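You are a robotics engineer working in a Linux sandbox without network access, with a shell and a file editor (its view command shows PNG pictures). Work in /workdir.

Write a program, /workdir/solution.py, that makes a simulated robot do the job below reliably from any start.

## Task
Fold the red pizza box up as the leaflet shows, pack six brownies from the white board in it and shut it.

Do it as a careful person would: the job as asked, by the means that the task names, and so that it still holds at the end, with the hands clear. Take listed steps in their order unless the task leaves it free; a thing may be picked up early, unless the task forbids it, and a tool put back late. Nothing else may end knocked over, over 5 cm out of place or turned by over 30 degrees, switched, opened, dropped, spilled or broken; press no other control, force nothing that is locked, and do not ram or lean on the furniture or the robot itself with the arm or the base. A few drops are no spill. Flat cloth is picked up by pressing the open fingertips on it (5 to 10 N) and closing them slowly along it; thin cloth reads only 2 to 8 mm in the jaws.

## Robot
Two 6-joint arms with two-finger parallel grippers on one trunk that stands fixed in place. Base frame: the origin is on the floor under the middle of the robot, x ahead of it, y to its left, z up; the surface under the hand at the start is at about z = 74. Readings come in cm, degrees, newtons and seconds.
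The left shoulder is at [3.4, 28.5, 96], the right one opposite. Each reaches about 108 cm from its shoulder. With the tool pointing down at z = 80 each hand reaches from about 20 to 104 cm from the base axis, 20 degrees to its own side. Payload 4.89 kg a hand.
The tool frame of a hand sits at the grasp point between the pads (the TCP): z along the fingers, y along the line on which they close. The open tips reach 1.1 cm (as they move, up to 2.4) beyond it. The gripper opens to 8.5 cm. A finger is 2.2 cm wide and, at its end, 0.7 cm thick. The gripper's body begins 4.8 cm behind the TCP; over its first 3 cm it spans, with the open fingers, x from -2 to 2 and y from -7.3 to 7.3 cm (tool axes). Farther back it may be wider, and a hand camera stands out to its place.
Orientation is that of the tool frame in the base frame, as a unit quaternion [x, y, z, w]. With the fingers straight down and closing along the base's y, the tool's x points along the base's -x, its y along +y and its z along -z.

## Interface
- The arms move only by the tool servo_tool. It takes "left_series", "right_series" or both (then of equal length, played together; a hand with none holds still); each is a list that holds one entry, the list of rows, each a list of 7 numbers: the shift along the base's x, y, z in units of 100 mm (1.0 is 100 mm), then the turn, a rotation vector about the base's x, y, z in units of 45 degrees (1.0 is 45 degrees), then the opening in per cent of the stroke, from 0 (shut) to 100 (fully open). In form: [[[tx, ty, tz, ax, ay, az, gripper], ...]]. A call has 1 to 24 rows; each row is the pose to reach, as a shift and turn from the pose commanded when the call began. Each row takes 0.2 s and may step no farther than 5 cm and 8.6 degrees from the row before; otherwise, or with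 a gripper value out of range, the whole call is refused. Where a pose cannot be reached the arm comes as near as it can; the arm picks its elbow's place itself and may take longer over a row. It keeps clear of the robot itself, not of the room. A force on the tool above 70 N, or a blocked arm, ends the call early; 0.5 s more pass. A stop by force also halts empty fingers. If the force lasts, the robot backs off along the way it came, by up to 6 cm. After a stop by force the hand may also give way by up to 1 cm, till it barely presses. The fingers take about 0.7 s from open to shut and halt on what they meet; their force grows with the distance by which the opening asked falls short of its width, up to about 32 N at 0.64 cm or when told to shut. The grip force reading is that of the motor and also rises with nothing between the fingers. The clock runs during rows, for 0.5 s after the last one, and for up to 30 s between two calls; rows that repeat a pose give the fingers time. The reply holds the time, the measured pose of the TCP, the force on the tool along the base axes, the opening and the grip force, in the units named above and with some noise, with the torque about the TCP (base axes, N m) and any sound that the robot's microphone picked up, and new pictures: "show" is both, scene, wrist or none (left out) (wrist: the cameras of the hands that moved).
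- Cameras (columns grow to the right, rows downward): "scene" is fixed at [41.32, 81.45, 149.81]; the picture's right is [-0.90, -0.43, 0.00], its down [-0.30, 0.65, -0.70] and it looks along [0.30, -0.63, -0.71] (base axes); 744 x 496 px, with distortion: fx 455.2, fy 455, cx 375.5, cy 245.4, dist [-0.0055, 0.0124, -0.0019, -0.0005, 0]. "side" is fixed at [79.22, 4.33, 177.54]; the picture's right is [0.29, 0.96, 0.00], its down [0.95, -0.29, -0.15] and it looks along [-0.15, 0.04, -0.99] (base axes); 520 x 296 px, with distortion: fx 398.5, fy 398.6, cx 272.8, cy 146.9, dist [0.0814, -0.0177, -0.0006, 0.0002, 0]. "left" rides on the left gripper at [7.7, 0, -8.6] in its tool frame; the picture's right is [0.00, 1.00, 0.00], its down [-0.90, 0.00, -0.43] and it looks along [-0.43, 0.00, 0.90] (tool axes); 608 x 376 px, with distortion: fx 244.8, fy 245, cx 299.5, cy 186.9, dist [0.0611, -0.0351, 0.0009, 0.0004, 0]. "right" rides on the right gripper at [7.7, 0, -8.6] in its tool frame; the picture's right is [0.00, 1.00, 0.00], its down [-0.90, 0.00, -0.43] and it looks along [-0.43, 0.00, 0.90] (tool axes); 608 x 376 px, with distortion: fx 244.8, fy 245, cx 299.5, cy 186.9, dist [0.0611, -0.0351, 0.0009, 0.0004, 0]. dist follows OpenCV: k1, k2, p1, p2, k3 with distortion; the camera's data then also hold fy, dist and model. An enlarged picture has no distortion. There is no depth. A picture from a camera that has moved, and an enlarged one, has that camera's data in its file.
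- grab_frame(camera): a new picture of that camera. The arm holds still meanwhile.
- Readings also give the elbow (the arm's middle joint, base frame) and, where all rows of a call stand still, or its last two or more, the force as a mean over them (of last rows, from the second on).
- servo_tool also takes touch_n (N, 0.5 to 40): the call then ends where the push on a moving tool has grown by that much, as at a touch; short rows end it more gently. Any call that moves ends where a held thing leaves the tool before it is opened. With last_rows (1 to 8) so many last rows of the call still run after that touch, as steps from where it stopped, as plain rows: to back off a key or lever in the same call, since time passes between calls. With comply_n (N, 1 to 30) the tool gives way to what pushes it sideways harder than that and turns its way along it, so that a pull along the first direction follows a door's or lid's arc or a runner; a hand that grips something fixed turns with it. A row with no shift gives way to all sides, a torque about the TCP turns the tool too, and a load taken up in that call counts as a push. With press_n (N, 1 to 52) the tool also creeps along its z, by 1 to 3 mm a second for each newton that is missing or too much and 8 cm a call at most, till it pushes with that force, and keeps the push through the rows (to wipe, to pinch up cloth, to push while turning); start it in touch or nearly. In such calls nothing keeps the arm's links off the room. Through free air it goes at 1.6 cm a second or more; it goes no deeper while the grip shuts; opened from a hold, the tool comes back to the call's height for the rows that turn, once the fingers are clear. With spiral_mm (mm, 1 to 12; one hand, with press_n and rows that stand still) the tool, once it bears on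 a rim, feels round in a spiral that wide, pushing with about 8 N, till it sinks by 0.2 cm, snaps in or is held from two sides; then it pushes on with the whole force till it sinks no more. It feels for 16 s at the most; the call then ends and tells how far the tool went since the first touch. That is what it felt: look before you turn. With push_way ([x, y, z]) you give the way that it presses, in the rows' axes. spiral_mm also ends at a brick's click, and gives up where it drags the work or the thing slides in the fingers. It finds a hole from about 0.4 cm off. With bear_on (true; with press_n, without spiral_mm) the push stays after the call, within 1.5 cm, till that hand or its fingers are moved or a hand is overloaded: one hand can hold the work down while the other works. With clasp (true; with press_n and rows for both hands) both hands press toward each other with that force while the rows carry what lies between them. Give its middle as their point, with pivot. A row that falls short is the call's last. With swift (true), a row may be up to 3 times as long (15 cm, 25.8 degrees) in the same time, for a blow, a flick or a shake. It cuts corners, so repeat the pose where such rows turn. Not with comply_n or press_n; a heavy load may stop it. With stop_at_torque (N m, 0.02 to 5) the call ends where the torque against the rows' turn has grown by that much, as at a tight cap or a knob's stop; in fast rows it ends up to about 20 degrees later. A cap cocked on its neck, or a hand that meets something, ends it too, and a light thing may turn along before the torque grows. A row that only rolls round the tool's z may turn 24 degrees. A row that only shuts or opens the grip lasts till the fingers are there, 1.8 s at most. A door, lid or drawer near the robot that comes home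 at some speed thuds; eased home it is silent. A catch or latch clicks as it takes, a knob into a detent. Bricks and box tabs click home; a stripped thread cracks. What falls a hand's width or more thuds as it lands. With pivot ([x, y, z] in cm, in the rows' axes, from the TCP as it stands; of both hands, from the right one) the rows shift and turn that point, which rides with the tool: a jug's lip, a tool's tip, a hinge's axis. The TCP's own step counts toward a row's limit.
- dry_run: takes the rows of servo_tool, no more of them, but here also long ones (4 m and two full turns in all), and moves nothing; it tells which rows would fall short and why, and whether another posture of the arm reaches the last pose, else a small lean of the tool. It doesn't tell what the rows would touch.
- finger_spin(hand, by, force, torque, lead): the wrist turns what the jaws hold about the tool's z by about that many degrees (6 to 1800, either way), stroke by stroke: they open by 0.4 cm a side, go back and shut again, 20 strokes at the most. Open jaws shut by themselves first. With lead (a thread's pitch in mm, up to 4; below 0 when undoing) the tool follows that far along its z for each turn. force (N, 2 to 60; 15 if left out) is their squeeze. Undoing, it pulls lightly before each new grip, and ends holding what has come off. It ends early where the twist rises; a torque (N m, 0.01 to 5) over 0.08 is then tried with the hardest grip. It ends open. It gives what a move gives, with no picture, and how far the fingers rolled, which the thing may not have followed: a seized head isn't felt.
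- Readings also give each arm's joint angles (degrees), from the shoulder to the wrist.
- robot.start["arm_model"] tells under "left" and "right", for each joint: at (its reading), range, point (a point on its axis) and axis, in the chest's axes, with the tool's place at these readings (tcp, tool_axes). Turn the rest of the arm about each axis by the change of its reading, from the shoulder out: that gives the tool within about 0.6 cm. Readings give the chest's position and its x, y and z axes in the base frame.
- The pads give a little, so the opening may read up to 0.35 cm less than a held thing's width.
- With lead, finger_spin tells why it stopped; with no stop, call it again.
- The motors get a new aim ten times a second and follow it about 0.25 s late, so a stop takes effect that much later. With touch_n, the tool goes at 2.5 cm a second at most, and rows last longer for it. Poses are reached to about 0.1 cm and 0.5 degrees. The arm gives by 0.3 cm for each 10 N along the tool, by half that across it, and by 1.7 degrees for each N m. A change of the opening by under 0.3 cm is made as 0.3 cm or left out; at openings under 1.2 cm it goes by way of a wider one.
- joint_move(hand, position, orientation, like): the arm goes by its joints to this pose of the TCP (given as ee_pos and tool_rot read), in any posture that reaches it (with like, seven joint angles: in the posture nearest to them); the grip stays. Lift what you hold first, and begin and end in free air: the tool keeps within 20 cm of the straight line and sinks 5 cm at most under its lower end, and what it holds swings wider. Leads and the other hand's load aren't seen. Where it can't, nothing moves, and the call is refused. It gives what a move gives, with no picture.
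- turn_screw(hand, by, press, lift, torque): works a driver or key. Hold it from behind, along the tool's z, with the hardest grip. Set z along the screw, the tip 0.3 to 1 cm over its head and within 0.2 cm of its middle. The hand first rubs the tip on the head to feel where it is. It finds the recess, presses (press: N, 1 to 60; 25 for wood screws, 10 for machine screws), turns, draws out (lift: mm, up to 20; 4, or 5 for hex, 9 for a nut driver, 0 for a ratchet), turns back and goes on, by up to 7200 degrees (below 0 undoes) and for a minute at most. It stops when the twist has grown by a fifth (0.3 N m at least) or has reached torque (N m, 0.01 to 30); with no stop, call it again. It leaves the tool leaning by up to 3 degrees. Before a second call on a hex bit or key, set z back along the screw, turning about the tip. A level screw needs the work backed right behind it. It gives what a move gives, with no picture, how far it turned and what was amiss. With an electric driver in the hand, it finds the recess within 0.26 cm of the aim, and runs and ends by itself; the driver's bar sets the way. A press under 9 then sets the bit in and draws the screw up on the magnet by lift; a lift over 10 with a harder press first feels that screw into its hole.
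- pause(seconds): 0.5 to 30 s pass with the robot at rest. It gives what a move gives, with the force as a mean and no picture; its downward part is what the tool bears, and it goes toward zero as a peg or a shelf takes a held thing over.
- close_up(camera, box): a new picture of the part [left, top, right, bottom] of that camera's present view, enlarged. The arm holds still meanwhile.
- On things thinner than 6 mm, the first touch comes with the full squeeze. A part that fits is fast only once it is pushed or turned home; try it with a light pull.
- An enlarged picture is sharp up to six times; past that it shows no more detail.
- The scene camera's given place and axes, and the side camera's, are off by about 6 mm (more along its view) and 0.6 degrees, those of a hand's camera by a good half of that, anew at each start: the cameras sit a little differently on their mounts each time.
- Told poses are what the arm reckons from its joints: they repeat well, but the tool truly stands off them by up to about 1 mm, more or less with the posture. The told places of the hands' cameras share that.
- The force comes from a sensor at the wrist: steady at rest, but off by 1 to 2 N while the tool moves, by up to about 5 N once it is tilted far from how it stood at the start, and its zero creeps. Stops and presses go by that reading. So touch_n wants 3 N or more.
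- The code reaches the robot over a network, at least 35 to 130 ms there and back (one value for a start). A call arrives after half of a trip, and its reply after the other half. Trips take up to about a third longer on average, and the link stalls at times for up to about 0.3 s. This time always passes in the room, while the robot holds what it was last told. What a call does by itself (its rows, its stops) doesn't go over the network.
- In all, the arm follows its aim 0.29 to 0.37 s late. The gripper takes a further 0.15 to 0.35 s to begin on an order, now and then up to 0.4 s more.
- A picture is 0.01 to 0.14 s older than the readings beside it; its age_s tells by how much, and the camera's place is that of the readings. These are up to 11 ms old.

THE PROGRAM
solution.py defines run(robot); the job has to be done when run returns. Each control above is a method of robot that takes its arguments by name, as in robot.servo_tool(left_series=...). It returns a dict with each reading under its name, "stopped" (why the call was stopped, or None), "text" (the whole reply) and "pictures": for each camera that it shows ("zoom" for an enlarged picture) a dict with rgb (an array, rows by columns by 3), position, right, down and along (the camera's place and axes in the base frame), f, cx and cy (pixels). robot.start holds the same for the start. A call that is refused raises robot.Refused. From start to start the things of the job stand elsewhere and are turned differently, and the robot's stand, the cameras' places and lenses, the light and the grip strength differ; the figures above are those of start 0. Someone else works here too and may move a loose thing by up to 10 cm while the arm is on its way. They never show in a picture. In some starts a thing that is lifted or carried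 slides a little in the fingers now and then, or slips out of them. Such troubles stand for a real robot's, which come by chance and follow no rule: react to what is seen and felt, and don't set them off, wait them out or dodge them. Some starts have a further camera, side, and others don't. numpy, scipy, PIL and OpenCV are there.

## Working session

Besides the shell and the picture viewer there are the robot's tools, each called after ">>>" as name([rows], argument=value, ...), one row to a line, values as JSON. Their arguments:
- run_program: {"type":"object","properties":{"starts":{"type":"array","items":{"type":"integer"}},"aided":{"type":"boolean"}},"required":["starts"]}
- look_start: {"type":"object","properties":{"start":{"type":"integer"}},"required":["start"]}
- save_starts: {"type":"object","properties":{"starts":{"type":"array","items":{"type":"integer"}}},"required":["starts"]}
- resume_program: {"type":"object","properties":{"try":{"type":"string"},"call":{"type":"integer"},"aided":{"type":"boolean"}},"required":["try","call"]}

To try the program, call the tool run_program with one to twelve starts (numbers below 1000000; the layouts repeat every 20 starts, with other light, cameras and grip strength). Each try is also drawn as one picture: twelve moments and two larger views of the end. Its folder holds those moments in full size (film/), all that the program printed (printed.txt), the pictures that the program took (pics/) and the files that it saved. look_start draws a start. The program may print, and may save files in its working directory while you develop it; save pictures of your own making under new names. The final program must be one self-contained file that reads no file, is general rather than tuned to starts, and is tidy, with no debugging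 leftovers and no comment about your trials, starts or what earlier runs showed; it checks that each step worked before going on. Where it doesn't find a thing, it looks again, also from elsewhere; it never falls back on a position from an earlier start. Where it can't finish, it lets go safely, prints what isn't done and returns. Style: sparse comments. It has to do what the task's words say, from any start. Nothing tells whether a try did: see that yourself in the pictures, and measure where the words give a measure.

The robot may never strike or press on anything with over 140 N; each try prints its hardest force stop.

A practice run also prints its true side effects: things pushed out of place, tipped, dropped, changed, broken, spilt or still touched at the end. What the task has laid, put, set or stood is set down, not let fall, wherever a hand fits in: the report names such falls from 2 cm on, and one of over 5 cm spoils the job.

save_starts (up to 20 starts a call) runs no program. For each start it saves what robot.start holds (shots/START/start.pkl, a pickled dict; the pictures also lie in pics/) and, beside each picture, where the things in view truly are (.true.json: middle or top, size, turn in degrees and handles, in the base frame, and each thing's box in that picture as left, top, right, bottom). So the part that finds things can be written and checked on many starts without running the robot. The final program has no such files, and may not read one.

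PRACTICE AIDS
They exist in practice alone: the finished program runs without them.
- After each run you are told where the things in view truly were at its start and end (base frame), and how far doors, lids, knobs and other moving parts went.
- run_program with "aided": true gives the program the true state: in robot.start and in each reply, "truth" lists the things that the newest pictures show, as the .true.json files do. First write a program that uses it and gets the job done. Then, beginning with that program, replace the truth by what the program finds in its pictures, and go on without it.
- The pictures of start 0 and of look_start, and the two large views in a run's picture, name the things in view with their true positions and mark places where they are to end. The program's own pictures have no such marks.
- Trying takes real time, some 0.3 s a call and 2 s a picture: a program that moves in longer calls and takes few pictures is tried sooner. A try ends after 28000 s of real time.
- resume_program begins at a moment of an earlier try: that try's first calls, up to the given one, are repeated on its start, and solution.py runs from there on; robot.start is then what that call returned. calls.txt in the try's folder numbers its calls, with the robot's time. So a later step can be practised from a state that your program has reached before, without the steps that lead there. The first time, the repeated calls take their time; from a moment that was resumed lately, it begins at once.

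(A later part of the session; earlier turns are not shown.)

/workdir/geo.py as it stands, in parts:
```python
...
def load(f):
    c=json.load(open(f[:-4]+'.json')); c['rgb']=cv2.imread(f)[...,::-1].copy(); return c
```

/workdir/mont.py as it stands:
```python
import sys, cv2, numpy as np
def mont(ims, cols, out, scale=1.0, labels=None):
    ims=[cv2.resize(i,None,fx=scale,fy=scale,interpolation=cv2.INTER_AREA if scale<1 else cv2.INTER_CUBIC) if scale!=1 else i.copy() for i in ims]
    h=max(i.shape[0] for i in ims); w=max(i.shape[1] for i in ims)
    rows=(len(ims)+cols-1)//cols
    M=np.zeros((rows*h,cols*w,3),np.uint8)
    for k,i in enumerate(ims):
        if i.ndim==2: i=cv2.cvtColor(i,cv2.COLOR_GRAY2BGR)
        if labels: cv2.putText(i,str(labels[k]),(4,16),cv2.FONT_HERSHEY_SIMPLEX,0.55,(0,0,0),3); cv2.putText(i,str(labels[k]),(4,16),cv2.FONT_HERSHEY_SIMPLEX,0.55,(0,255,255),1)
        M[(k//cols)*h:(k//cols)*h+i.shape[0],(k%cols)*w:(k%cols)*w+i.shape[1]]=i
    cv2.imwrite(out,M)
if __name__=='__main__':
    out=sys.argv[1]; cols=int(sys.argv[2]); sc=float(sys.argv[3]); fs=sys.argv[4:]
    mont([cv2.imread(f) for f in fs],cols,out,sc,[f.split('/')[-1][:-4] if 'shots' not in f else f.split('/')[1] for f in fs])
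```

```bash
cd /workdir; cat src/fold.py
```

```text
SIDE_U, WALL = 9.65, 4.8
END_V, EAR_V = 10.15, 9.82
FRONT_LENGTH = 10.2
LEAN = 15
SHOULDER = {'left': np.array([6, 42, 96]), 'right': np.array([6, -42, 96])}
LID_V, LID_LENGTH, WING_U, WING, FLAP = 14.95, 19.35, 9.25, 3.95, 4.0
FINGER = np.array([(0, 0), (0, 0.65), (0.42, 0.65), (0.67, 1.1), (0.67, 3.7)])   # its back: (out, up) from the tip's edge


def finger_on_flap(angle, length, radius, lean):
    """Where the tip's leading edge is (outward, up from the crease) when the finger backs a flap."""
    along, normal = np.array([cosd(angle), sind(angle)]), np.array([sind(angle), -cosd(angle)])
    shape = np.concatenate([np.linspace(a, b, 12) for a, b in zip(FINGER, FINGER[1:])])
    shape = shape[:, :1] * [-cosd(lean), sind(lean)] + shape[:, 1:] * [sind(lean), cosd(lean)]
    if angle > 90 + lean + 60:
        shape = shape[:1]
    near = shape[radius + shape @ along <= length]
    return radius * along + (CARD / 2 - (near @ normal).min()) * normal


class Job:
    def __init__(self, robot):
        self.robot, self.arms = robot, Arms(robot)
        self.box = None

    def hover(self, hand, target, height):
        """Poses that lead to a target by way of a safe height of the fingertips."""
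        p, q, opening = self.arms.aim[hand]
        level = self.box.origin[2] + height + 2.4
        poses = [(np.array([p[0], p[1], level]), q, opening)] if p[2] < level - 0.5 else []
        return poses + [(np.array([*target[0][:2], max(level, target[0][2])]), target[1], target[2]), target]

    def holder_pose(self, hand, u, v, z, lean=30):
        away = -self.box.v if hand == 'right' else self.box.v
        q = upright(np.cross(away, Z), away, lean)
        return pose(self.box.at(u, v, z + 0.9 * sind(lean)), q, 3.0)

    def bear(self, hand, newtons):
        """Lowers the fingertips onto the card and leaves them pressing on it."""
        arms = self.arms
        if not arms.move(hand, arms.shifted(hand, -1.8 * Z), step=0.45, touch_n=5):
            raise Failed('no card under the holding hand')
        # pressing down, the arm stretches away from its shoulder; drawing it in a little undoes that
        stretch = (arms.aim[hand][0] - SHOULDER[hand]) * [1, 1, 0]
        stretch *= 0.012 * newtons / np.linalg.norm(stretch)
        rows = [arms.shifted(hand, -stretch * share) for share in (0.3, 0.6, 1, 1, 1, 1)]
        arms.play({hand: rows}, press_n=newtons, bear_on=True, push_way=[0, 0, -1])
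        self.log('bear', hand)

    def edge_pose(self, hinge, out, closing, length, z=1.0):
        side = -PAD * np.sign(closing @ out)
        return pose(hinge + out * (length + 1.1) + (z - CARD / 2) * Z, upright(closing, out, -3), side=side)

    def lift_edge(self, hand, hinge, out, closing, length, push, angle=32, lean=15):
        """From beside a flat flap: pushes on its cut edge and carries it up. Returns the felt hinge."""
        arms, side = self.arms, -PAD * np.sign(closing @ out)
        if arms.move(hand, arms.shifted(hand, -1.25 * Z), step=0.25, touch_n=3):
            arms.move(hand, arms.shifted(hand, -0.08 * Z))
        self.log('table', hand)
        press = dict(press_n=push, push_way=[float(c) for c in -out])
        for way in (0.8, 0.2, 0.0, None):
            if way is None:
                return None
            arms.play({hand: [arms.shifted(hand, -way * min(k / 3, 1) * out) for k in range(1, 7)]}, **press)
            self.log('edge', hand)
            if arms.force(hand) @ out > 0.6 * push:
                break
        start = arms.tip(hand, side) + arms.aim[hand][0] - arms.measured(hand)[0]
        rows = [pose(start + length * sind(a) * Z - out * length * (1 - cosd(a)),
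                     upright(closing, out, np.interp(a, [0, 10, angle], [-3, 0, lean])), side=side)
                for a in np.linspace(0, angle, 11)[1:]]
        arms.play({hand: rows}, **press)
        self.log('risen', hand)
        tip = arms.tip(hand, side)
        height = tip[2] - hinge[2] + CARD / 2 * cosd(angle)
        felt = (tip - hinge) @ out - np.sqrt(length ** 2 - height ** 2)
        self.note('felt', felt, (start - hinge) @ out - length)
        if abs(felt) > 2.0 or arms.force(hand) @ out < 0.4 * push:
            return None
        return hinge + felt * out

    def crease(self, hand, hinge, out, closing, length, push):
        """Carries a flat flap up by its edge and lets it spring back half way. Returns the felt hinge."""
        arms, side = self.arms, -PAD * np.sign(closing @ out)
        hinge = self.lift_edge(hand, hinge, out, closing, length, push)
        if hinge is None:
            raise Failed('flap slipped')
        q = upright(closing, out, LEAN)

        def on_edge(a, extra):
            r = length + extra
            return pose(hinge + (r * cosd(a) + CARD / 2 * sind(a) - 0.4) * out + (r * sind(a) - CARD / 2 * cosd(a)) * Z, q, side=side)

        arms.move(hand, *[on_edge(a, -0.25) for a in (42, 52, 62, 72, 82, 82)], on_edge(68, 0.6), on_edge(45, 1.3), on_edge(35, 2.0))
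        return hinge

    def fold_flap(self, hand, hinge, out, closing, length, peak, hold, push):
        arms, side = self.arms, -PAD * np.sign(closing @ out)
        hinge = self.crease(hand, hinge, out, closing, length, push)
        poses = [pose(hinge + (length + 0.6) * out + 1.3 * Z, upright(closing, out, LEAN), side=side)]
        for a in np.linspace(42, peak, int(peak / 11)):
            lean = np.interp(a, [135, 170], [LEAN, 2])
            x, z = finger_on_flap(a, length, length - 1.2, lean)
            poses.append(pose(hinge + x * out + z * Z, upright(closing, out, lean), side=side))
        arms.move(hand, *poses)
        self.log('peak', hand)
        arms.wait(hold)
        self.snap('peak', hinge)
        arms.move(hand, arms.shifted(hand, (6.5 - arms.tip(hand)[2] + hinge[2]) * Z), step=1.0)

    def hold(self, hand, u, v, newtons, lean=30):
        self.arms.move(hand, *self.hover(hand, self.holder_pose(hand, u, v, 1.2, lean), 7))
        self.bear(hand, newtons)

    def fold_side(self, sign):
        arms, box = self.arms, self.box
        hinge, out = box.at(sign * SIDE_U, 1.0, CARD / 2), sign * box.u
        arms.move('left', *self.hover('left', self.edge_pose(hinge, out, box.u, WALL), 7))
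        self.fold_flap('left', hinge, out, box.u, WALL, 133, 5, 15)

    def square_up(self, goal):
        """Takes the near wall in the left hand and slides the blank to where there is room all round it."""
        arms, box = self.arms, self.box
        q = upright(box.u, -box.u, 10)
        grip = box.at(-SIDE_U - 0.4, 4, 2.4)
        arms.move('left', *self.hover('left', pose(grip, q, 4.5), 7), *[pose(grip, q, o) for o in (3, 1.5, 0, 0, 0, 0)])
        self.log('wall held', 'left')
        arms.move('right', arms.shifted('right', 7 * Z))
        self.drag('left', goal)

    def ear_path(self, su, sv, closing, peak=140):
        """The fingertips' sweep round the crease of the ear at corner (su, sv)."""
        box, q = self.box, upright(closing)
        poses = []
        for a in (-28, *np.linspace(0, peak, 11)):
            u = SIDE_U + np.interp(a, [0, 60], [1.0, 0.4]) - 3.8 * sind(a) + 1.45 * cosd(a)
            v = EAR_V + 3.8 * cosd(a) + 1.45 * sind(a)
            poses.append(pose(box.at(su * u, sv * v, 2.4), q))
        return poses

    def fold_ears(self, hand, sv, closing, peak):
        arms = self.arms
        for su in (1, -1):
            path = self.ear_path(su, sv, closing, peak)
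            paths = {hand: arms.route(hand, self.hover(hand, path[0], 7))}
            arms.play(paths)
            arms.move(hand, *path[1:], *[path[-1]] * (10 if peak < 150 else 16))
            self.log('ear', hand)
            self.snap('ear', self.box.at(su * SIDE_U, sv * EAR_V, 2))
            arms.move(hand, path[-3], (path[-3][0] + 4.6 * Z, *path[-3][1:]))

    def swap_to_front(self):
        arms, box = self.arms, self.box
        right = pose(box.at(12.5, -14, 7), upright(box.v))
        arms.move('right', arms.shifted('right', 4 * Z))
        arms.play({'right': arms.route('right', self.hover('right', right, 7)),
                   'left': arms.route('left', self.hover('left', self.holder_pose('left', 0, 6.5, 7, 20), 7))})
        arms.move('left', self.holder_pose('left', 0, 6.5, 1.2, 20))
        self.bear('left', 30)

    def raise_front(self):
        arms, box, hand = self.arms, self.box, 'right'
        knee, out = box.at(0, -END_V - WALL - 0.3, CARD / 2), -box.v
        arms.move(hand, *self.hover(hand, self.edge_pose(knee, out, box.v, 5.1), 7))
        felt = self.crease(hand, knee, out, box.v, 5.1, 16)
        self.log('curled', hand); self.snap('curled', knee)
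        hinge = felt + (-WALL - 0.3 + 0.3) * out

        def outer_finger(outward, up, opening):
            return pose(hinge + outward * out + up * Z, upright(box.v, out, LEAN), opening, -opening / 2)

        def pinching(wall, inner, opening=0.0):
            x, z = np.array([WALL, 0.65, 2.2]) @ [(cosd(a), sind(a)) for a in (wall, (wall + inner) / 2, inner)]
            return pose(hinge + x * out + (z - 0.3 * sind(wall)) * Z, upright(box.v, out, 90 - inner), opening)

        lifted = arms.shifted(hand, 2.5 * Z)
        arms.move(hand, lifted, *[outer_finger(10.6, 4.6, 6.0)] * 3, outer_finger(10.2, 1.2, 6.0))
        self.log('astride', hand); self.snap('astride', knee)
        arms.move(hand, outer_finger(8.5, 1.4, 6.0), outer_finger(7.2, 1.8, 4.5), outer_finger(6.5, 2.2, 2.5), pinching(0, 75, 1.0), *[pinching(0, 75)] * 4)
        self.log('pinched', hand); self.snap('pinched', knee)
        arms.move(hand, *[pinching(a, 75 + a * 0.28) for a in np.linspace(0, 92, 13)])
        self.log('front up', hand); self.snap('front up', hinge)
        arms.move(hand, *[pinching(92, 101, 3.0)] * 3, (pinching(92, 101, 3.0)[0] + 4 * Z, *pinching(92, 101, 3.0)[1:]))
        self.snap('front rest', hinge)

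    def roll_front(self):
        arms, box = self.arms, self.box
        hinge, out = box.at(0, -END_V, CARD / 2), -box.v
        q = {'right': upright(-box.u, out, 30), 'left': upright(box.u, out, -30)}

        def finger(hand, u, outward, up):
            return pose(hinge + u * box.u + outward * out + up * Z, q[hand])

        def rolling(hand, u, a, r=3.5, off=0.0):
            normal = np.array([cosd(a), sind(a)])
            width = np.array([cosd(30), -sind(30) if hand == 'right' else sind(30)])
            knee = np.array([-0.65 * sind(a / 2), WALL + 0.65 * cosd(a / 2)])
            return finger(hand, u, *(knee + r * np.array([-sind(a), cosd(a)]) + (CARD / 2 + off + 1.1 * abs(width @ normal)) * normal))

        def eased(target, by):
            return target[0] + by * out, *target[1:]

        def astride(opening, back, up=2.4):
            return pose(hinge - 5 * box.u + back * out + up * Z, upright(box.v, -box.u, 12), opening, -opening / 2)

        arms.move('right', *self.hover('right', finger('right', -3.5, 7.5, 7.0), 10.5))
        arms.move('right', *[finger('right', -3.5, x, 7.2) for x in np.linspace(6, -1, 7)], *[rolling('right', -3.5, a) for a in (50, 60)],
                  *[eased(rolling('right', -3.5, a), by) for a, by in ((70, 0.6), (80, 0.9))])
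        self.log('roll', 'right'); self.snap('roll', hinge)
        arms.move('left', arms.shifted('left', 3 * Z))
        arms.move('left', *self.hover('left', eased(rolling('left', 5, 90, 4.0, 2.5), 0.3), 7.5), eased(rolling('left', 5, 90, 4.0), 0.3))
        self.log('taken', 'left'); self.snap('taken', hinge)
        arms.move('right', arms.shifted('right', 1.5 * Z), finger('right', -6, -1, 9), astride(8.0, 1.5, 8.5), astride(8.0, 1.3), astride(8.0, 0.3))
        arms.move('left', *[eased(rolling('left', 5, a, np.interp(a, [90, 150], [4.0, 2.9])), 0.3) for a in np.linspace(100, 150, 7)])
        self.log('roll', 'left'); self.snap('roll', hinge)
        arms.move('right', *[astride(o, 0.3) for o in np.linspace(7.0, 1.0, 14)], *[(*astride(1.0, 0.2)[:2], 0.0)] * 3)
        self.log('pinched', 'right')
        above = pose(hinge + 6 * box.u - 0.5 * out + 6.4 * Z, upright(box.u, out, -15))
        arms.move('left', finger('left', 6, -5, 5), finger('left', 6, -4.5, 8), (above[0] + 1.5 * Z, *above[1:]), above)
        self.log('pinched', 'right'); self.snap('pinched', hinge)
        arms.play({'right': [arms.aim['right']] * 6}, press_n=25, bear_on=True, push_way=[0, 0, -1])
        self.log('bearing', 'right')
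        arms.move('left', arms.shifted('left', -1.8 * Z), step=0.45, touch_n=5)
        self.log('touch', 'left')
        for _ in range(3):
            arms.play({'left': [arms.aim['left']] * 8}, press_n=52, push_way=[0, 0, -1])
            self.log('pressed', 'left')
            if 'click' in arms.reading['text']:
                break
        else:
            raise Failed('tabs')
        arms.play({'left': [arms.aim['left']] * 5}, press_n=45, push_way=[0, 0, -1])
        self.log('pressed', 'left')
        self.snap('pressed', hinge)
        arms.move('left', arms.shifted('left', 4 * Z), finger('left', 3, -12, 10))

    def drag(self, hand, goal):
        """Slides the box, held by a wall, to another place."""
        arms, box = self.arms, self.box
        (p, q), opening = arms.measured(hand), arms.aim[hand][2]
        swing = turn(Z, goal.yaw - box.yaw)
        arms.move(hand, (p, q, opening), (goal.origin + swing.apply(p - box.origin), swing * q, opening), step=1.5)
        self.box = goal
        p, q, _ = arms.aim[hand]
        arms.move(hand, *[(p, q, 4.0)] * 4, (p + 5 * Z, q, 4.0))

    def fold_lid_flap(self, hinge, out, closing, length, peak, hold):
        self.arms.move('left', *self.hover('left', self.edge_pose(hinge, out, closing, length), 7))
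        self.fold_flap('left', hinge, out, closing, length, peak, hold, 17)

    def fold_wing(self, sign):
        box = self.box
        self.fold_lid_flap(box.at(sign * WING_U, 24, CARD / 2), sign * box.u, box.u, WING, self.wing_peak, 0.5)

    def fold_tuck(self):
        box = self.box
        self.fold_lid_flap(box.at(0, LID_V + LID_LENGTH, CARD / 2), box.v, box.v, FLAP, 178, 5)

    def lid_point(self, wall, lid, radius=LID_LENGTH):
        """A point of the lid, with the back wall and the lid at these angles to the table."""
        box = self.box
        return box.at(0, END_V + WALL * cosd(wall) + radius * cosd(lid), CARD / 2 + WALL * sind(wall) + radius * sind(lid))

    def raise_lid(self):
        arms, box = self.arms, self.box

        def on_flap(a, opening=0.0, depth=1.3):
            lid = a + min(a / 4, 4)
            flap = lid + 100
            along = cosd(flap) * box.v + sind(flap) * Z
            return pose(self.lid_point(a, lid) + depth * along, upright(box.v, -box.v, flap - 90), opening)

        arms.move('left', *self.hover('left', on_flap(0, 4.0, 5.5), 6))
        arms.move('left', on_flap(0, 4.0), on_flap(0, 2.5), on_flap(0, 1.0), *[on_flap(0)] * 3)
        self.log('flap held', 'left'); self.snap('flap held', self.lid_point(0, 0, 10))
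        arms.move('left', *[on_flap(a) for a in np.linspace(0, 55, 10)[1:]], *[on_flap(55)] * 15)
        self.log('lid lifted', 'left'); self.snap('lid lifted', self.lid_point(45, 45, 10))
        arms.move('left', *[on_flap(a) for a in np.linspace(49, 22, 5)], *[on_flap(22, 3.0)] * 4, on_flap(22, 3.0, 7))
        self.snap('lid left', self.lid_point(45, 45, 10))
        self.get_behind_lid()
        self.log('behind', 'left'); self.snap('behind', self.lid_point(45, 45, 10))
        arms.move('left', *[self.behind_lid(a) for a in np.linspace(6, self.lid_peak, 17)])
        self.log('lid up', 'left'); self.snap('lid up', self.lid_point(90, 90, 5))
        arms.wait(6)
        arms.move('left', *[self.behind_lid(a) for a in np.linspace(110, 40, 8)])
        arms.move('left', arms.shifted('left', 6 * box.v + 3 * Z), arms.shifted('left', 8 * box.v + 18 * Z))
        self.snap('lid rest', self.lid_point(60, 60, 5))

    def behind_lid(self, angle, radius=None):
        """The left fingertips against the lid's outer face, when it stands at this angle to the table."""
        box = self.box
        q = upright(-box.u, box.v, np.interp(angle, [40, 170], [50, 8]))
        point = self.lid_point(min(angle, 90), angle, radius or np.interp(angle, [20, 85], [16.5, 11]))
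        point = point + CARD / 2 * (sind(angle) * box.v - cosd(angle) * Z)
        return pose(point - q.apply([1.1, 0, 0]), q)

    def get_behind_lid(self, angle=6):
        box, low = self.box, self.behind_lid(angle)
        self.arms.move('left', (low[0] + 7 * box.v + 17 * Z, *low[1:]), (low[0] + 7 * box.v + Z, *low[1:]), low)

    def carry_brownie(self, centre, yaw, slot):
        arms, box, hand = self.arms, self.box, 'right'
        q = upright(turn(Z, box.yaw + (yaw - box.yaw + 45) % 90 - 45).apply(Y))
        foot = np.array(centre, float)
        clear = box.origin[2] + 5.7 + 0.5
        arms.move(hand, *self.hover(hand, pose(foot + 0.5 * Z, q, 6.2), 7))
        arms.move(hand, *[pose(foot + 0.5 * Z, q, o) for o in (5.0, 5.0, *[self.squeeze] * 4)])
        self.log('brownie', hand)
        goal, level = box.at(*slot, CARD + 0.5), upright(box.v)
        arms.carrying = True
        stop = arms.move(hand, pose(np.array([*foot[:2], clear]), q, self.squeeze), pose(np.array([*goal[:2], clear]), level, self.squeeze),
                         pose(goal + Z, level, self.squeeze), pose(goal + 0.5 * Z, level, self.squeeze), pose(goal, level, self.squeeze), step=3)
        arms.carrying = False
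        self.log('set', hand)
        arms.move(hand, *[pose(goal, level, 5.7)] * 3, pose(np.array([*goal[:2], clear + 1]), level, 5.7))

    def on_wing(self, angle, offset, radius=12.0):
        """A corner of the shut right fingers beside the near wing, `offset` out from its crease."""
        box = self.box
        q = upright(cosd(20) * box.v - sind(20) * box.u, -0.6 * box.u - 0.8 * box.v, 35)
        point = self.lid_point(90, angle, radius) - (WING_U + offset) * box.u - 2.2 * (sind(angle) * box.v - cosd(angle) * Z)
        return pose(point - q.apply([-1.1, -PAD, 0]), q)

    def at_corner(self, angle, inset, twist=29, radius=12.0, opening=4.8):
        """One left finger behind the lid, `inset` from its far edge; the twist brings the other round to the far wing."""
        box = self.box
        q = turn(cosd(angle) * box.v + sind(angle) * Z, -twist) * self.behind_lid(angle)[1]
        point = self.lid_point(90, angle, radius) + (WING_U - inset) * box.u + CARD / 2 * (sind(angle) * box.v - cosd(angle) * Z)
        return pose(point - q.apply([1.1, 0, 0]), q, opening, opening / 2)

    def both(self, *stations, **options):
        arms = self.arms
        paths = {hand: [] for hand in HANDS}
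        last = dict(arms.aim)
        for station in stations:
            parts = {hand: steps(last[hand], station[hand]) for hand in HANDS}
            n = max(map(len, parts.values()))
            for hand in HANDS:
                paths[hand] += parts[hand] + parts[hand][-1:] * (n - len(parts[hand]))
            last = station
        return arms.play(paths, **options)

    def shut_lid(self):
        arms, box = self.arms, self.box
        behind, corner, P = self.behind_lid, self.at_corner, self.lid_point(90, 120, 8)

        def wings(angle, offset, radius=12.0):
            return {'left': corner(angle, 4.2 - offset, radius=radius), 'right': self.on_wing(angle, offset, radius)}

        arms.move('right', pose(box.at(-17, -4, 16), self.on_wing(112, 0)[1]))
        self.get_behind_lid(25)
        arms.move('left', *[behind(a) for a in np.linspace(25, 100, 14)[1:]], behind(106, 12))
        self.log('lid up', 'left'); self.snap('lid up', P)
        arms.move('left', corner(108, 7, 0), corner(110, 2.3, 0), corner(112, 2.3), step=2.5)
        self.log('cradled', 'left'); self.snap('cradled', P)
        arms.move('right', self.on_wing(112, 4), self.on_wing(112, 1.9))
        self.both(*[wings(112, o) for o in (1.4, 0.9, 0.4, -0.1, -0.55)])
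        self.log('squeezed', 'left'); self.log('squeezed', 'right'); self.snap('squeezed', P)
        for part in ((116, 120, 124, 128), (132, 136, 140, 144), (148, 152, 156)):
            self.both(*[wings(a, -0.55, np.interp(a, [115, 140], [12, 12.7])) for a in part])
            self.log('carried', 'left'); self.log('carried', 'right'); self.snap('carried', P)
        self.both(wings(156, 0.5, 12.7), wings(156, 1.9, 12.7))
        self.snap('let go', P)
        arms.move('right', self.on_wing(156, 4, 12.7), pose(box.at(-15, -12, 12), self.on_wing(112, 0)[1]))
        arms.move('left', corner(150, 2.3, 0, 12.7), corner(150, 7, 0, 13), behind(150, 13.5))
        self.snap('over', P)
        for part in ((156, 160, 163), (166, 169, 172)):
            stop = arms.move('left', *[behind(a, 13.5) for a in part], touch_n=15)
            self.log('lid down', 'left'); self.snap('lid down', P)
        arms.move('left', behind(176, 13.5), behind(180, 13.5), touch_n=12)
        arms.play({'left': [arms.aim['left']] * 6}, press_n=12, push_way=[0, 0, -1])
        self.log('pressed', 'left'); self.snap('pressed', P)
        arms.move('left', arms.shifted('left', 3 * Z), step=0.75)
        self.log('lid free', 'left'); self.snap('lid free', P)
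```

```bash
cd /workdir; cat src/dev.py src/m1.py; cat v/lib.py v/t1.py; cat show.sh
```

```text
np.set_printoptions(precision=2, suppress=True, linewidth=200)
_LOG = open('log.txt', 'w', buffering=1)
_SHORT = {'left side': 'LS', 'right side': 'RS', 'left front ear': 'LF', 'right front ear': 'RF', 'left back ear': 'LB', 'right back ear': 'RB', 'front wall': 'FW', 'wall top': 'TOP', 'inner wall': 'IN', 'back wall': 'BW', 'lid': 'LID', 'left lid wing': 'LW', 'right lid wing': 'RW'}
def _proj(c, P):
    d = np.asarray(P, float) - c['position']; z = max(d @ c['along'], 1e-3)
    return c['cx'] + c['f'] * (d @ c['right']) / z, c['cy'] + c['f'] * (d @ c['down']) / z
class Dev(Job):
    snaps = True
    cam = 'scene'
    half = 17
    def note(self, *a): print('   ', *[np.round(x, 2) if isinstance(x, (float, np.ndarray)) else x for x in a], file=_LOG)
    def log(self, tag, hand):
        a = self.arms; b = self.box; r = a.reading
        F = a.force(hand) @ np.column_stack([b.u, b.v, Z])
        extra = [l[:150] for l in r['text'].split('\n')[1:] if not l.startswith(('left', 'right', 'chest', 'stopped in', 'truth', 'stops so'))]
        print(f"{r['time']:.0f} {tag} {hand[0]} tip={b.local(a.tip(hand))} F={np.round(F,1)} op={a.opening(hand)} gf={r[hand+'_finger_force']} oF={np.round(a.force(HANDS[hand=='left']) @ np.column_stack([b.u, b.v, Z]),0)}", (r['stopped'] or '')[:60 if 'changed' in (r['stopped'] or '') else 400], *extra, file=_LOG)
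    def snap(self, tag, P, cam=None, force=False):
        if not (self.snaps or force): return
        cam = cam or self.cam
        if not hasattr(self, 'cams'): self.cams = {}; self.nsnap = 0
        if cam in HANDS:
            r = self.robot.grab_frame(camera=cam); pic = r['pictures'][cam]
        else:
            if cam not in self.cams:
                self.cams[cam] = self.robot.start.get('pictures', {}).get(cam) or self.robot.grab_frame(camera=cam)['pictures'][cam]
            c = self.cams[cam]; u, v = _proj(c, P); w = self.half * c['f'] / np.linalg.norm(P - c['position'])
            H, W = c['rgb'].shape[:2]; h = w * H / W; u = np.clip(u, w, W - w); v = np.clip(v, h, H - h)
            r = self.robot.close_up(camera=cam, box=[int(max(0, u - w)), int(max(0, v - h)), int(min(W, u + w)), int(min(H, v + h))]); pic = r['pictures']['zoom']
        self.truth = r.get('truth') or []
        self.nsnap += 1
        cv2.imwrite(f"s{self.nsnap:02d}_{tag.replace(' ', '_')}.jpg", pic['rgb'][..., ::-1])
        ang = ' '.join(f"{_SHORT.get(t['name'][14:], t['name'][14:])}={t['now']:.0f}" for t in self.truth if t['name'].startswith('red pizza box') and 'now' in t and abs(t['now']) > 0.9 and not (t['name'][14:] in ('left front ear', 'right front ear', 'front wall', 'wall top', 'inner wall', 'left side', 'right side') and 86 < t['now'] < 94))
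        bx = [(t['centre'], t['yaw'], t['tilt']) for t in self.truth if t['name'] == 'red pizza box']
        print(f"    [{self.nsnap}] {tag}: {ang} {bx}", file=_LOG)
    def record(self, tag, hands=HANDS):
        pics, truth = {}, {}
        for h in hands:
            r = self.robot.grab_frame(camera=h); p = dict(r['pictures'][h])
            p['png'] = cv2.imencode('.png', p.pop('rgb')[..., ::-1])[1]; pics[h] = p
            for t in r.get('truth') or []:
                truth[t['name'] + (str(t['centre']) if t['name'] == 'brownie' else '')] = t
        self.truth = list(truth.values()); self.nrec = getattr(self, 'nrec', 0) + 1
        pickle.dump(dict(tag=tag, pics=pics, truth=self.truth, reading={k: v for k, v in self.arms.reading.items() if k != 'pictures'}), open(f'rec{self.nrec:02d}_{tag.replace(" ", "_")}.pkl', 'wb'))
    def view(self, hand, u, v, height, closing):
        self.arms.move(hand, *self.hover(hand, pose(self.box.at(u, v, height), upright(closing), STROKE), 7)[-2:] if False else self.hover(hand, pose(self.box.at(u, v, height), upright(closing), STROKE), 7))
    def look(self, tag, *view):
        if view: self.view(*view)
        self.record(tag)
        self.snap(tag, self.box.at(0, 5), force=True); self.true_box()
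    def true_box(self, truth=None):
        T = {t['name']: t for t in (truth or self.truth)}
        b = T['red pizza box']; c = np.array(b['centre'][:2]); a = np.radians(b['yaw']); num = den = 0
        for k, t in T.items():
            if k.startswith('red') and 'pivot' in t:
                d = np.array(t['pivot'][:2]) - c; v = d @ [-np.sin(a), np.cos(a)]; u = d @ [np.cos(a), np.sin(a)]
                if ('wall' in k or k.endswith('lid')): num += -u * v; den += v * v
                elif 'side' in k: num += u * v; den += u * u
        a += np.clip(num / max(den, 1), -0.009, 0.009)
        self.box = Frame(c[0], c[1], np.degrees(a), 74.0)
        self.note('box', self.box.origin, float(self.box.yaw))

import os, pickle
START = int(re.search(r'start(\d+)', os.getcwd()).group(1))
def dev_start(robot, grips=None):
    if 'left_ee_pos' not in robot.start:
        robot.start.update({k: v for k, v in robot.pause(seconds=0.5).items() if k != 'pictures'})
    job = Dev(robot)
    for h in HANDS:
        if job.arms.opening(h) < 0.3: job.arms.aim[h] = (*job.arms.aim[h][:2], 0.0)
    return job


def resumed(robot):
    job = dev_start(robot)
    for h in HANDS:
        if 0.3 <= job.arms.opening(h) < 8: job.arms.aim[h] = (*job.arms.aim[h][:2], job.arms.opening(h) - 0.15)
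    job.snap("resumed", np.array([57., 14, 74]), force=True)
    job.true_box()
    return job

TRUE_BROWNIES = {0: [(72.7, -10.0, 103.0), (64.8, -11.4, 102.0), (56.9, -12.7, 97.0), (74.1, -17.9, 95.0), (66.2, -19.2, 105.0), (58.3, -20.6, 94.0)], 1: [(53.5, -3.2, 80.0), (61.4, -4.3, 84.0), (69.3, -5.4, 85.0), (52.4, -11.1, 77.0), (60.3, -12.2, 87.0), (68.2, -13.3, 78.0)], 2: [(59.2, -15.9, -90.0), (51.2, -16.6, -80.0), (43.3, -17.3, -89.0), (59.9, -23.9, -87.0), (52.0, -24.6, -83.0), (44.0, -25.3, -82.0)], 3: [(63.3, -13.5, 96.0), (55.3, -13.9, 95.0), (47.3, -14.4, 91.0), (63.8, -21.5, 89.0), (55.8, -21.9, 98.0), (47.8, -22.4, 88.0)], 4: [(64.7, -15.4, 79.0), (72.6, -16.6, 83.0), (80.5, -17.8, 84.0), (63.5, -23.3, 76.0), (71.5, -24.5, 86.0), (79.4, -25.7, 77.0)], 5: [(63.4, -18.9, -112.0), (71.0, -21.4, -103.0), (78.6, -23.8, -113.0), (60.9, -26.5, -105.0), (68.6, -29.0, -106.0), (76.2, -31.4, -110.0)], 6: [(47.9, -10.0, -180.0), (55.9, -10.4, 173.0), (47.5, -18.0, 179.0), (55.5, -18.4, -178.0), (47.1, -26.0, 175.0), (55.1, -26.4, 172.0)], 7: [(53.9, -14.4, 82.0), (61.8, -15.3, 86.0), (69.8, -16.1, 87.0), (53.0, -22.4, 79.0), (61.0, -23.2, 89.0), (68.9, -24.1, 80.0)], 8: [(45.6, -5.9, 78.0), (53.5, -7.4, 82.0), (61.4, -8.8, 83.0), (44.2, -13.8, 75.0), (52.1, -15.2, 85.0), (60.0, -16.7, 76.0)], 9: [(48.6, -15.7, 79.0), (56.4, -17.0, 83.0), (64.3, -18.3, 84.0), (47.2, -23.5, 76.0), (55.1, -24.9, 86.0), (63.0, -26.2, 77.0)], 10: [(52.1, -9.3, 87.0), (60.1, -9.4, 91.0), (68.1, -9.6, 92.0), (51.9, -17.3, 84.0), (59.9, -17.4, 94.0), (67.9, -17.6, 85.0)], 11: [(73.7, -6.4, 94.0), (57.7, -6.5, 89.0), (65.7, -6.5, 93.0), (73.7, -14.4, 87.0), (65.7, -14.5, 96.0), (57.7, -14.5, 86.0)], 12: [(56.9, -15.3, 82.0), (64.8, -16.1, 86.0), (72.8, -16.8, 87.0), (56.1, -23.2, 79.0), (64.0, -24.0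, 89.0), (72.0, -24.8, 80.0)], 13: [(45.3, -19.2, 75.0), (53.1, -20.9, 79.0), (60.9, -22.7, 80.0), (43.6, -27.0, 72.0), (51.4, -28.7, 82.0), (59.2, -30.5, 73.0)], 14: [(49.7, -6.1, 1.0), (41.7, -6.5, -2.0), (50.1, -14.1, 5.0), (42.1, -14.5, 8.0), (50.5, -22.1, 6.0), (42.5, -22.5, -1.0)], 15: [(69.0, -7.8, 97.0), (61.0, -8.4, 96.0), (53.0, -9.0, 92.0), (69.6, -15.8, 90.0), (61.6, -16.4, 99.0), (53.6, -17.0, 89.0)], 16: [(39.7, -11.2, 80.0), (47.6, -12.3, 84.0), (55.5, -13.4, 85.0), (38.6, -19.2, 77.0), (46.5, -20.3, 87.0), (54.4, -21.4, 78.0)], 17: [(54.4, -5.7, 0.0), (46.4, -6.1, -3.0), (54.7, -13.7, 4.0), (46.7, -14.0, 7.0), (55.0, -21.7, 5.0), (47.0, -22.0, -2.0)], 18: [(46.2, -1.1, -178.0), (38.3, -2.0, -171.0), (47.1, -9.1, -169.0), (39.1, -9.9, -172.0), (47.9, -17.0, -179.0), (40.0, -17.9, -176.0)], 19: [(70.3, -7.5, 106.0), (62.5, -9.3, 105.0), (54.7, -11.1, 101.0), (72.1, -15.3, 99.0), (64.3, -17.1, 108.0), (56.5, -18.9, 98.0)]}

SLOTS = [(u, v) for v in (4.0, -2.9) for u in (5.4, 0, -5.4)]
EDGE = {11: 51.5, 7: 40.5, 4: 50.5, 1: 42, 17: 39.5, 14: 31}

def run(robot):
    job = dev_start(robot)
    arms = job.arms
    job.snap('start', np.array([58., 22, 74]), force=True); job.true_box()
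    job.wing_peak, job.lid_peak, job.squeeze = {11: (108, 122, 4.2), 31: (120, 122, 4.05), 51: (132, 122, 3.9), 7: (112, 122, 4.2), 4: (120, 122, 3.75), 1: (112, 122, 4.2)}[START]
    edge = EDGE[START % 20]
    try:
        job.snaps = False
        b = job.box
        def stand(u, v, h, yaw): return pose(job.box.at(u, v, h), upright(turn(Z, yaw).apply(Y)), STROKE)
        job.both({h: (np.array([*arms.aim[h][0][:2], max(108, arms.aim[h][0][2])]), *arms.aim[h][1:]) for h in HANDS},
                 {'left': (np.array([55, 28, 108.]), upright(Y), STROKE), 'right': (np.array([55, -18, 108.]), upright(Y), STROKE)})
        job.record('survey')
        brownies = [dict(centre=t[:2], yaw=t[2]) for t in TRUE_BROWNIES[START % 20]]
        job.note(len(brownies), 'brownies')
        job.both({'left': stand(-2, 18, 26, 0), 'right': stand(-2, -17, 24, 0)}); job.record('cal')
        job.both({'left': stand(-2, 22, 24, -80), 'right': stand(-2, -13, 22, 80)}); job.record('cal')
        job.true_box()
        job.hold('right', 0, -3.5, 34)
        job.look('held', 'left', 0, 16, 22, job.box.u)
        job.fold_side(-1)
        job.look('side', 'left', 0, 16, 22, job.box.u)
        board = max(t['centre'][1] + 4.5 * (abs(cosd(t['yaw'])) + abs(sind(t['yaw']))) for t in brownies)
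        job.square_up(Frame(edge + 12.5, board + 20.65 + 4.5, 0, 74))
        job.look('squared', 'left', 0, 16, 22, job.box.u)
        job.hold('right', 0, -3.5, 34)
        job.fold_side(1)
        job.look('sides', 'left', 0, 16, 22, job.box.u)
        job.fold_ears('left', 1, job.box.u, 168)
        job.look('back ears', 'left', 0, 16, 22, job.box.u)
        job.swap_to_front()
        job.look('swapped', 'right', 0, -14, 18, job.box.v)
        job.fold_ears('right', -1, job.box.v, 140)
        job.look('ears', 'right', 0, -14, 18, job.box.v)
        job.raise_front()
        job.look('raised', 'right', 0, -14, 18, job.box.v)
        job.roll_front()
        job.drag('right', Frame(edge + 12.5, board + 10.3 + 5.5, 0, 74))
        arms.move('right', arms.shifted('right', 5 * Z - 5 * Y))
        job.look('dragged', 'left', 0, 22, 22, job.box.v)
        arms.move('left', *job.hover('left', job.edge_pose(job.box.at(-WING_U, 24, CARD / 2), -job.box.u, job.box.u, WING, 7), 7))
        job.hold('right', 0, 18, 38)
        job.fold_wing(-1); job.fold_wing(1); job.fold_tuck()
        arms.move('right', arms.shifted('right', 7 * Z))
        job.hold('right', 0, -3, 20, 35)
        job.look('wings', 'left', 0, 24, 22, job.box.v)
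        job.raise_lid()
        arms.move('right', arms.shifted('right', 8 * Z))
        job.look('lid up', 'right', -2, -8, 18, job.box.v)
        for k, slot in enumerate(SLOTS):
            if k in (0, 3):
                job.look('board', 'right', -2, -24, 18, job.box.v)
            t = brownies[k]
            if k < 2:
                arms.move('right', pose(np.array([*t['centre'][:2], 74 + 7.]), upright(Y), 6.2)); job.record('over brownie', ['right'])
            job.carry_brownie([*t['centre'][:2], 75.0], t['yaw'], slot)
            if k in (1, 4): job.record('placed', ['right'])
        job.look('packed', 'right', -2, -8, 18, job.box.v)
        job.snaps = True
        job.shut_lid()
        job.look('shut', 'left', -2, 8, 24, job.box.v)
        arms.wait(15)
        job.snap('end', job.box.at(0, 0))
    except Failed as e:
        job.note('FAILED', str(e)); job.snap('failed', job.box.at(0, 0), force=True)
import pickle,glob,sys,time
sys.path.insert(0,'/workdir')
exec(open('/workdir/src/core.py').read()); exec(open('/workdir/src/see.py').read())
from mont import mont
np.set_printoptions(precision=2,suppress=True,linewidth=200)
NAMES={'left side':'near wall','right side':'far wall','left front ear':'near front ear','right front ear':'far front ear','left back ear':'near back ear','right back ear':'far back ear','front wall':'front','wall top':'top','inner wall':'inner','back wall':'back','lid':'lid','left lid wing':'near wing','right lid wing':'far wing','lid flap':'flap'}
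def true_state(truth):
    T={t['name']:t for t in truth}; b=T.get('red pizza box')
    ang={NAMES[k[14:]]:t['now'] for k,t in T.items() if k[14:] in NAMES and k.startswith('red') and 'now' in t}
    if b is None: return None,ang
    c=np.array(b['centre'][:2]); a=np.radians(b['yaw']); num=den=0
    for k,t in T.items():
        if k.startswith('red') and 'pivot' in t:
            d=np.array(t['pivot'][:2])-c; v=d@[-np.sin(a),np.cos(a)]; u=d@[np.cos(a),np.sin(a)]
            if 'wall' in k or k.endswith('lid'): num+=-u*v; den+=v*v
            elif 'side' in k: num+=u*v; den+=u*u
    a+=np.clip(num/max(den,1),-0.009,0.009)
    return Frame(c[0],c[1],np.degrees(a),74),ang
def rec(run,n):
    r=pickle.load(open(glob.glob(f'/workdir/runs/{run}/rec{n:02d}_*.pkl')[0],'rb'))
    for p in r['pics'].values(): p['rgb']=cv2.imdecode(p['png'],1)[...,::-1].copy()
    return r
def draw(view,box,angles,scale=2,span=2):
    im=cv2.resize(view.picture['rgb'][...,::-1].copy(),None,fx=scale,fy=scale,interpolation=cv2.INTER_CUBIC)
    o,f,px,n=view.outline(unfold(box,angles)); w=view.red_ends(px,n,span)
    for p,d in zip(px,w): cv2.circle(im,tuple(((p+0.5)*scale*16-8).astype(int)),24,(0,255,0) if abs(d)<1 else (0,255,255) if np.isfinite(d) else (255,0,0),-1,cv2.LINE_AA,4)
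    return im
FLAT={n:0.0 for n in CREASES}
exec(open('/workdir/v/lib.py').read())
res={}
for run in ('034_start7','034_start11','034_start31','034_start51','034_start4','034_start1'):
    R=[rec(run,n) for n in (1,2,3)]
    views=[View(h,r['pics'][h],np.zeros(6)) for r in R for h in HANDS]
    tb,_=true_state(R[1]['truth']+R[2]['truth'])
    t=time.time(); b=search(views[0],Frame(55,22,0,74),FLAT,24,range(-180,180,4)); t1=time.time()-t
    b1,a,_,q1,d=fit(views[:1],b,FLAT,{})
    t=time.time(); b2,a,m,q,d=fit(views,b1,FLAT,{},{h:0 for h in HANDS},spans=(10,5,3,2,2))
    print(run,'search',b.origin[:2]-tb.origin[:2],round(b.yaw-tb.yaw,1),round(t1,1),'| one',b1.origin[:2]-tb.origin[:2],round(q1,2),'| cal',b2.origin[:2]-tb.origin[:2],round(b2.yaw-tb.yaw,2),round(q,2),round(time.time()-t,1),m['left'],m['right'])
    pickle.dump(m,open(f'/workdir/runs/{run}/mounts.pkl','wb'))
    if run.endswith('t4'): mont([draw(views[k],b2,FLAT) for k in (2,5)],1,'/workdir/v/a.png')
    P=unfold(b2,FLAT)
    for v in views:
        o,f,px,n=v.outline(P); w=v.red_ends(px,n,5)
        for k,ff,p,nn,ww in zip(o,f,px,n,w):
            if np.isfinite(ww):
                z=74+ff[2]; q=b2.local(v.on_level(p+ww*nn,z)); res.setdefault((PANELS[k].name,round(ff[0],2),round(ff[1],2)),[]).append(q[:2])
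pickle.dump(res,open('/workdir/v/res.pkl','wb'))
#!/bin/bash
cd /workdir; d=${D:-$(ls -d runs/*/ | tail -1)}; date; echo $d; cut -c1-220 $d/log.txt; ls $d/s*.jpg >/dev/null 2>&1 && python3 mont.py v/a.png ${1:-5} ${2:-0.5} $d/s*.jpg
```

```bash
cd /workdir; cat > v/t2.py <<'EOF'
exec(open('/workdir/v/lib.py').read())
res=pickle.load(open('/workdir/v/res.pkl','rb'))
import collections
by=collections.defaultdict(list)
for (n,u,v),q in res.items():
    if len(q)>=3: by[n].append((u,v,*np.median(q,0),len(q)))
for n in by:
    print(n)
    print('  '+' | '.join(f'{u:.1f},{v:.1f}:{a-u:+.2f},{b-v:+.2f}' for u,v,a,b,c in by[n] if abs(a-u)>0.12 or abs(b-v)>0.12))
EOF
python3 v/t2.py
```

```text
inner
  
back
  
lid
  
flap
  
near wall
  
near front ear
  
near wing
  -9.7,15.8:-0.03,-0.13 | -11.6,16.7:+0.17,+0.22 | -12.2,17.4:+0.26,+0.34 | -12.8,18.4:+0.32,+0.16 | -12.7,32.5:+0.03,-0.19 | -11.7,32.8:+0.02,-0.14 | -10.7,33.2:+0.01,-0.13
near tab
  
far wall
  
far front ear
  
far back ear
  
far wing
  11.6,16.7:-0.23,+0.17 | 12.2,17.4:-0.30,+0.22 | 12.8,18.4:-0.36,+0.05 | 12.7,32.5:-0.12,-0.17 | 11.7,32.8:-0.09,-0.15
far tab
  
front
  -9.3,-14.9:-0.03,-0.13 | 9.3,-14.9:+0.04,-0.16
near back ear
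  
```

```bash
cd /workdir; cat > v/t2.py <<'EOF'
exec(open('/workdir/v/lib.py').read())
res=pickle.load(open('/workdir/v/res.pkl','rb'))
for (n,u,v),q in sorted(res.items(),key=lambda x:(x[0][0],x[0][2])):
    if 'wing' in n and len(q)>=3 and (v<21.5 or v>31): print(n,np.median(q,0),len(q))
EOF
python3 v/t2.py
```

```text
far wing [ 9.75 15.76] 40
far wing [10.7  16.22] 40
far wing [11.32 16.85] 46
far wing [11.95 17.64] 46
far wing [12.39 18.4 ] 43
far wing [12.96 19.45] 41
far wing [13.23 20.47] 30
far wing [13.23 21.42] 30
far wing [13.2  31.82] 26
far wing [12.59 32.3 ] 26
far wing [11.63 32.68] 26
far wing [10.66 33.05] 25
far wing [ 9.7  33.44] 24
near wing [-9.77 15.72] 37
near wing [-10.7   16.22] 35
near wing [-11.38  16.9 ] 35
near wing [-11.99  17.76] 35
near wing [-12.43  18.51] 47
near wing [-12.95  19.5 ] 44
near wing [-13.21  20.47] 35
near wing [-13.21  21.42] 34
near wing [-13.19  31.83] 38
near wing [-12.68  32.28] 26
near wing [-11.7   32.69] 26
near wing [-10.72  33.04] 26
near wing [-9.74 33.44] 25
```

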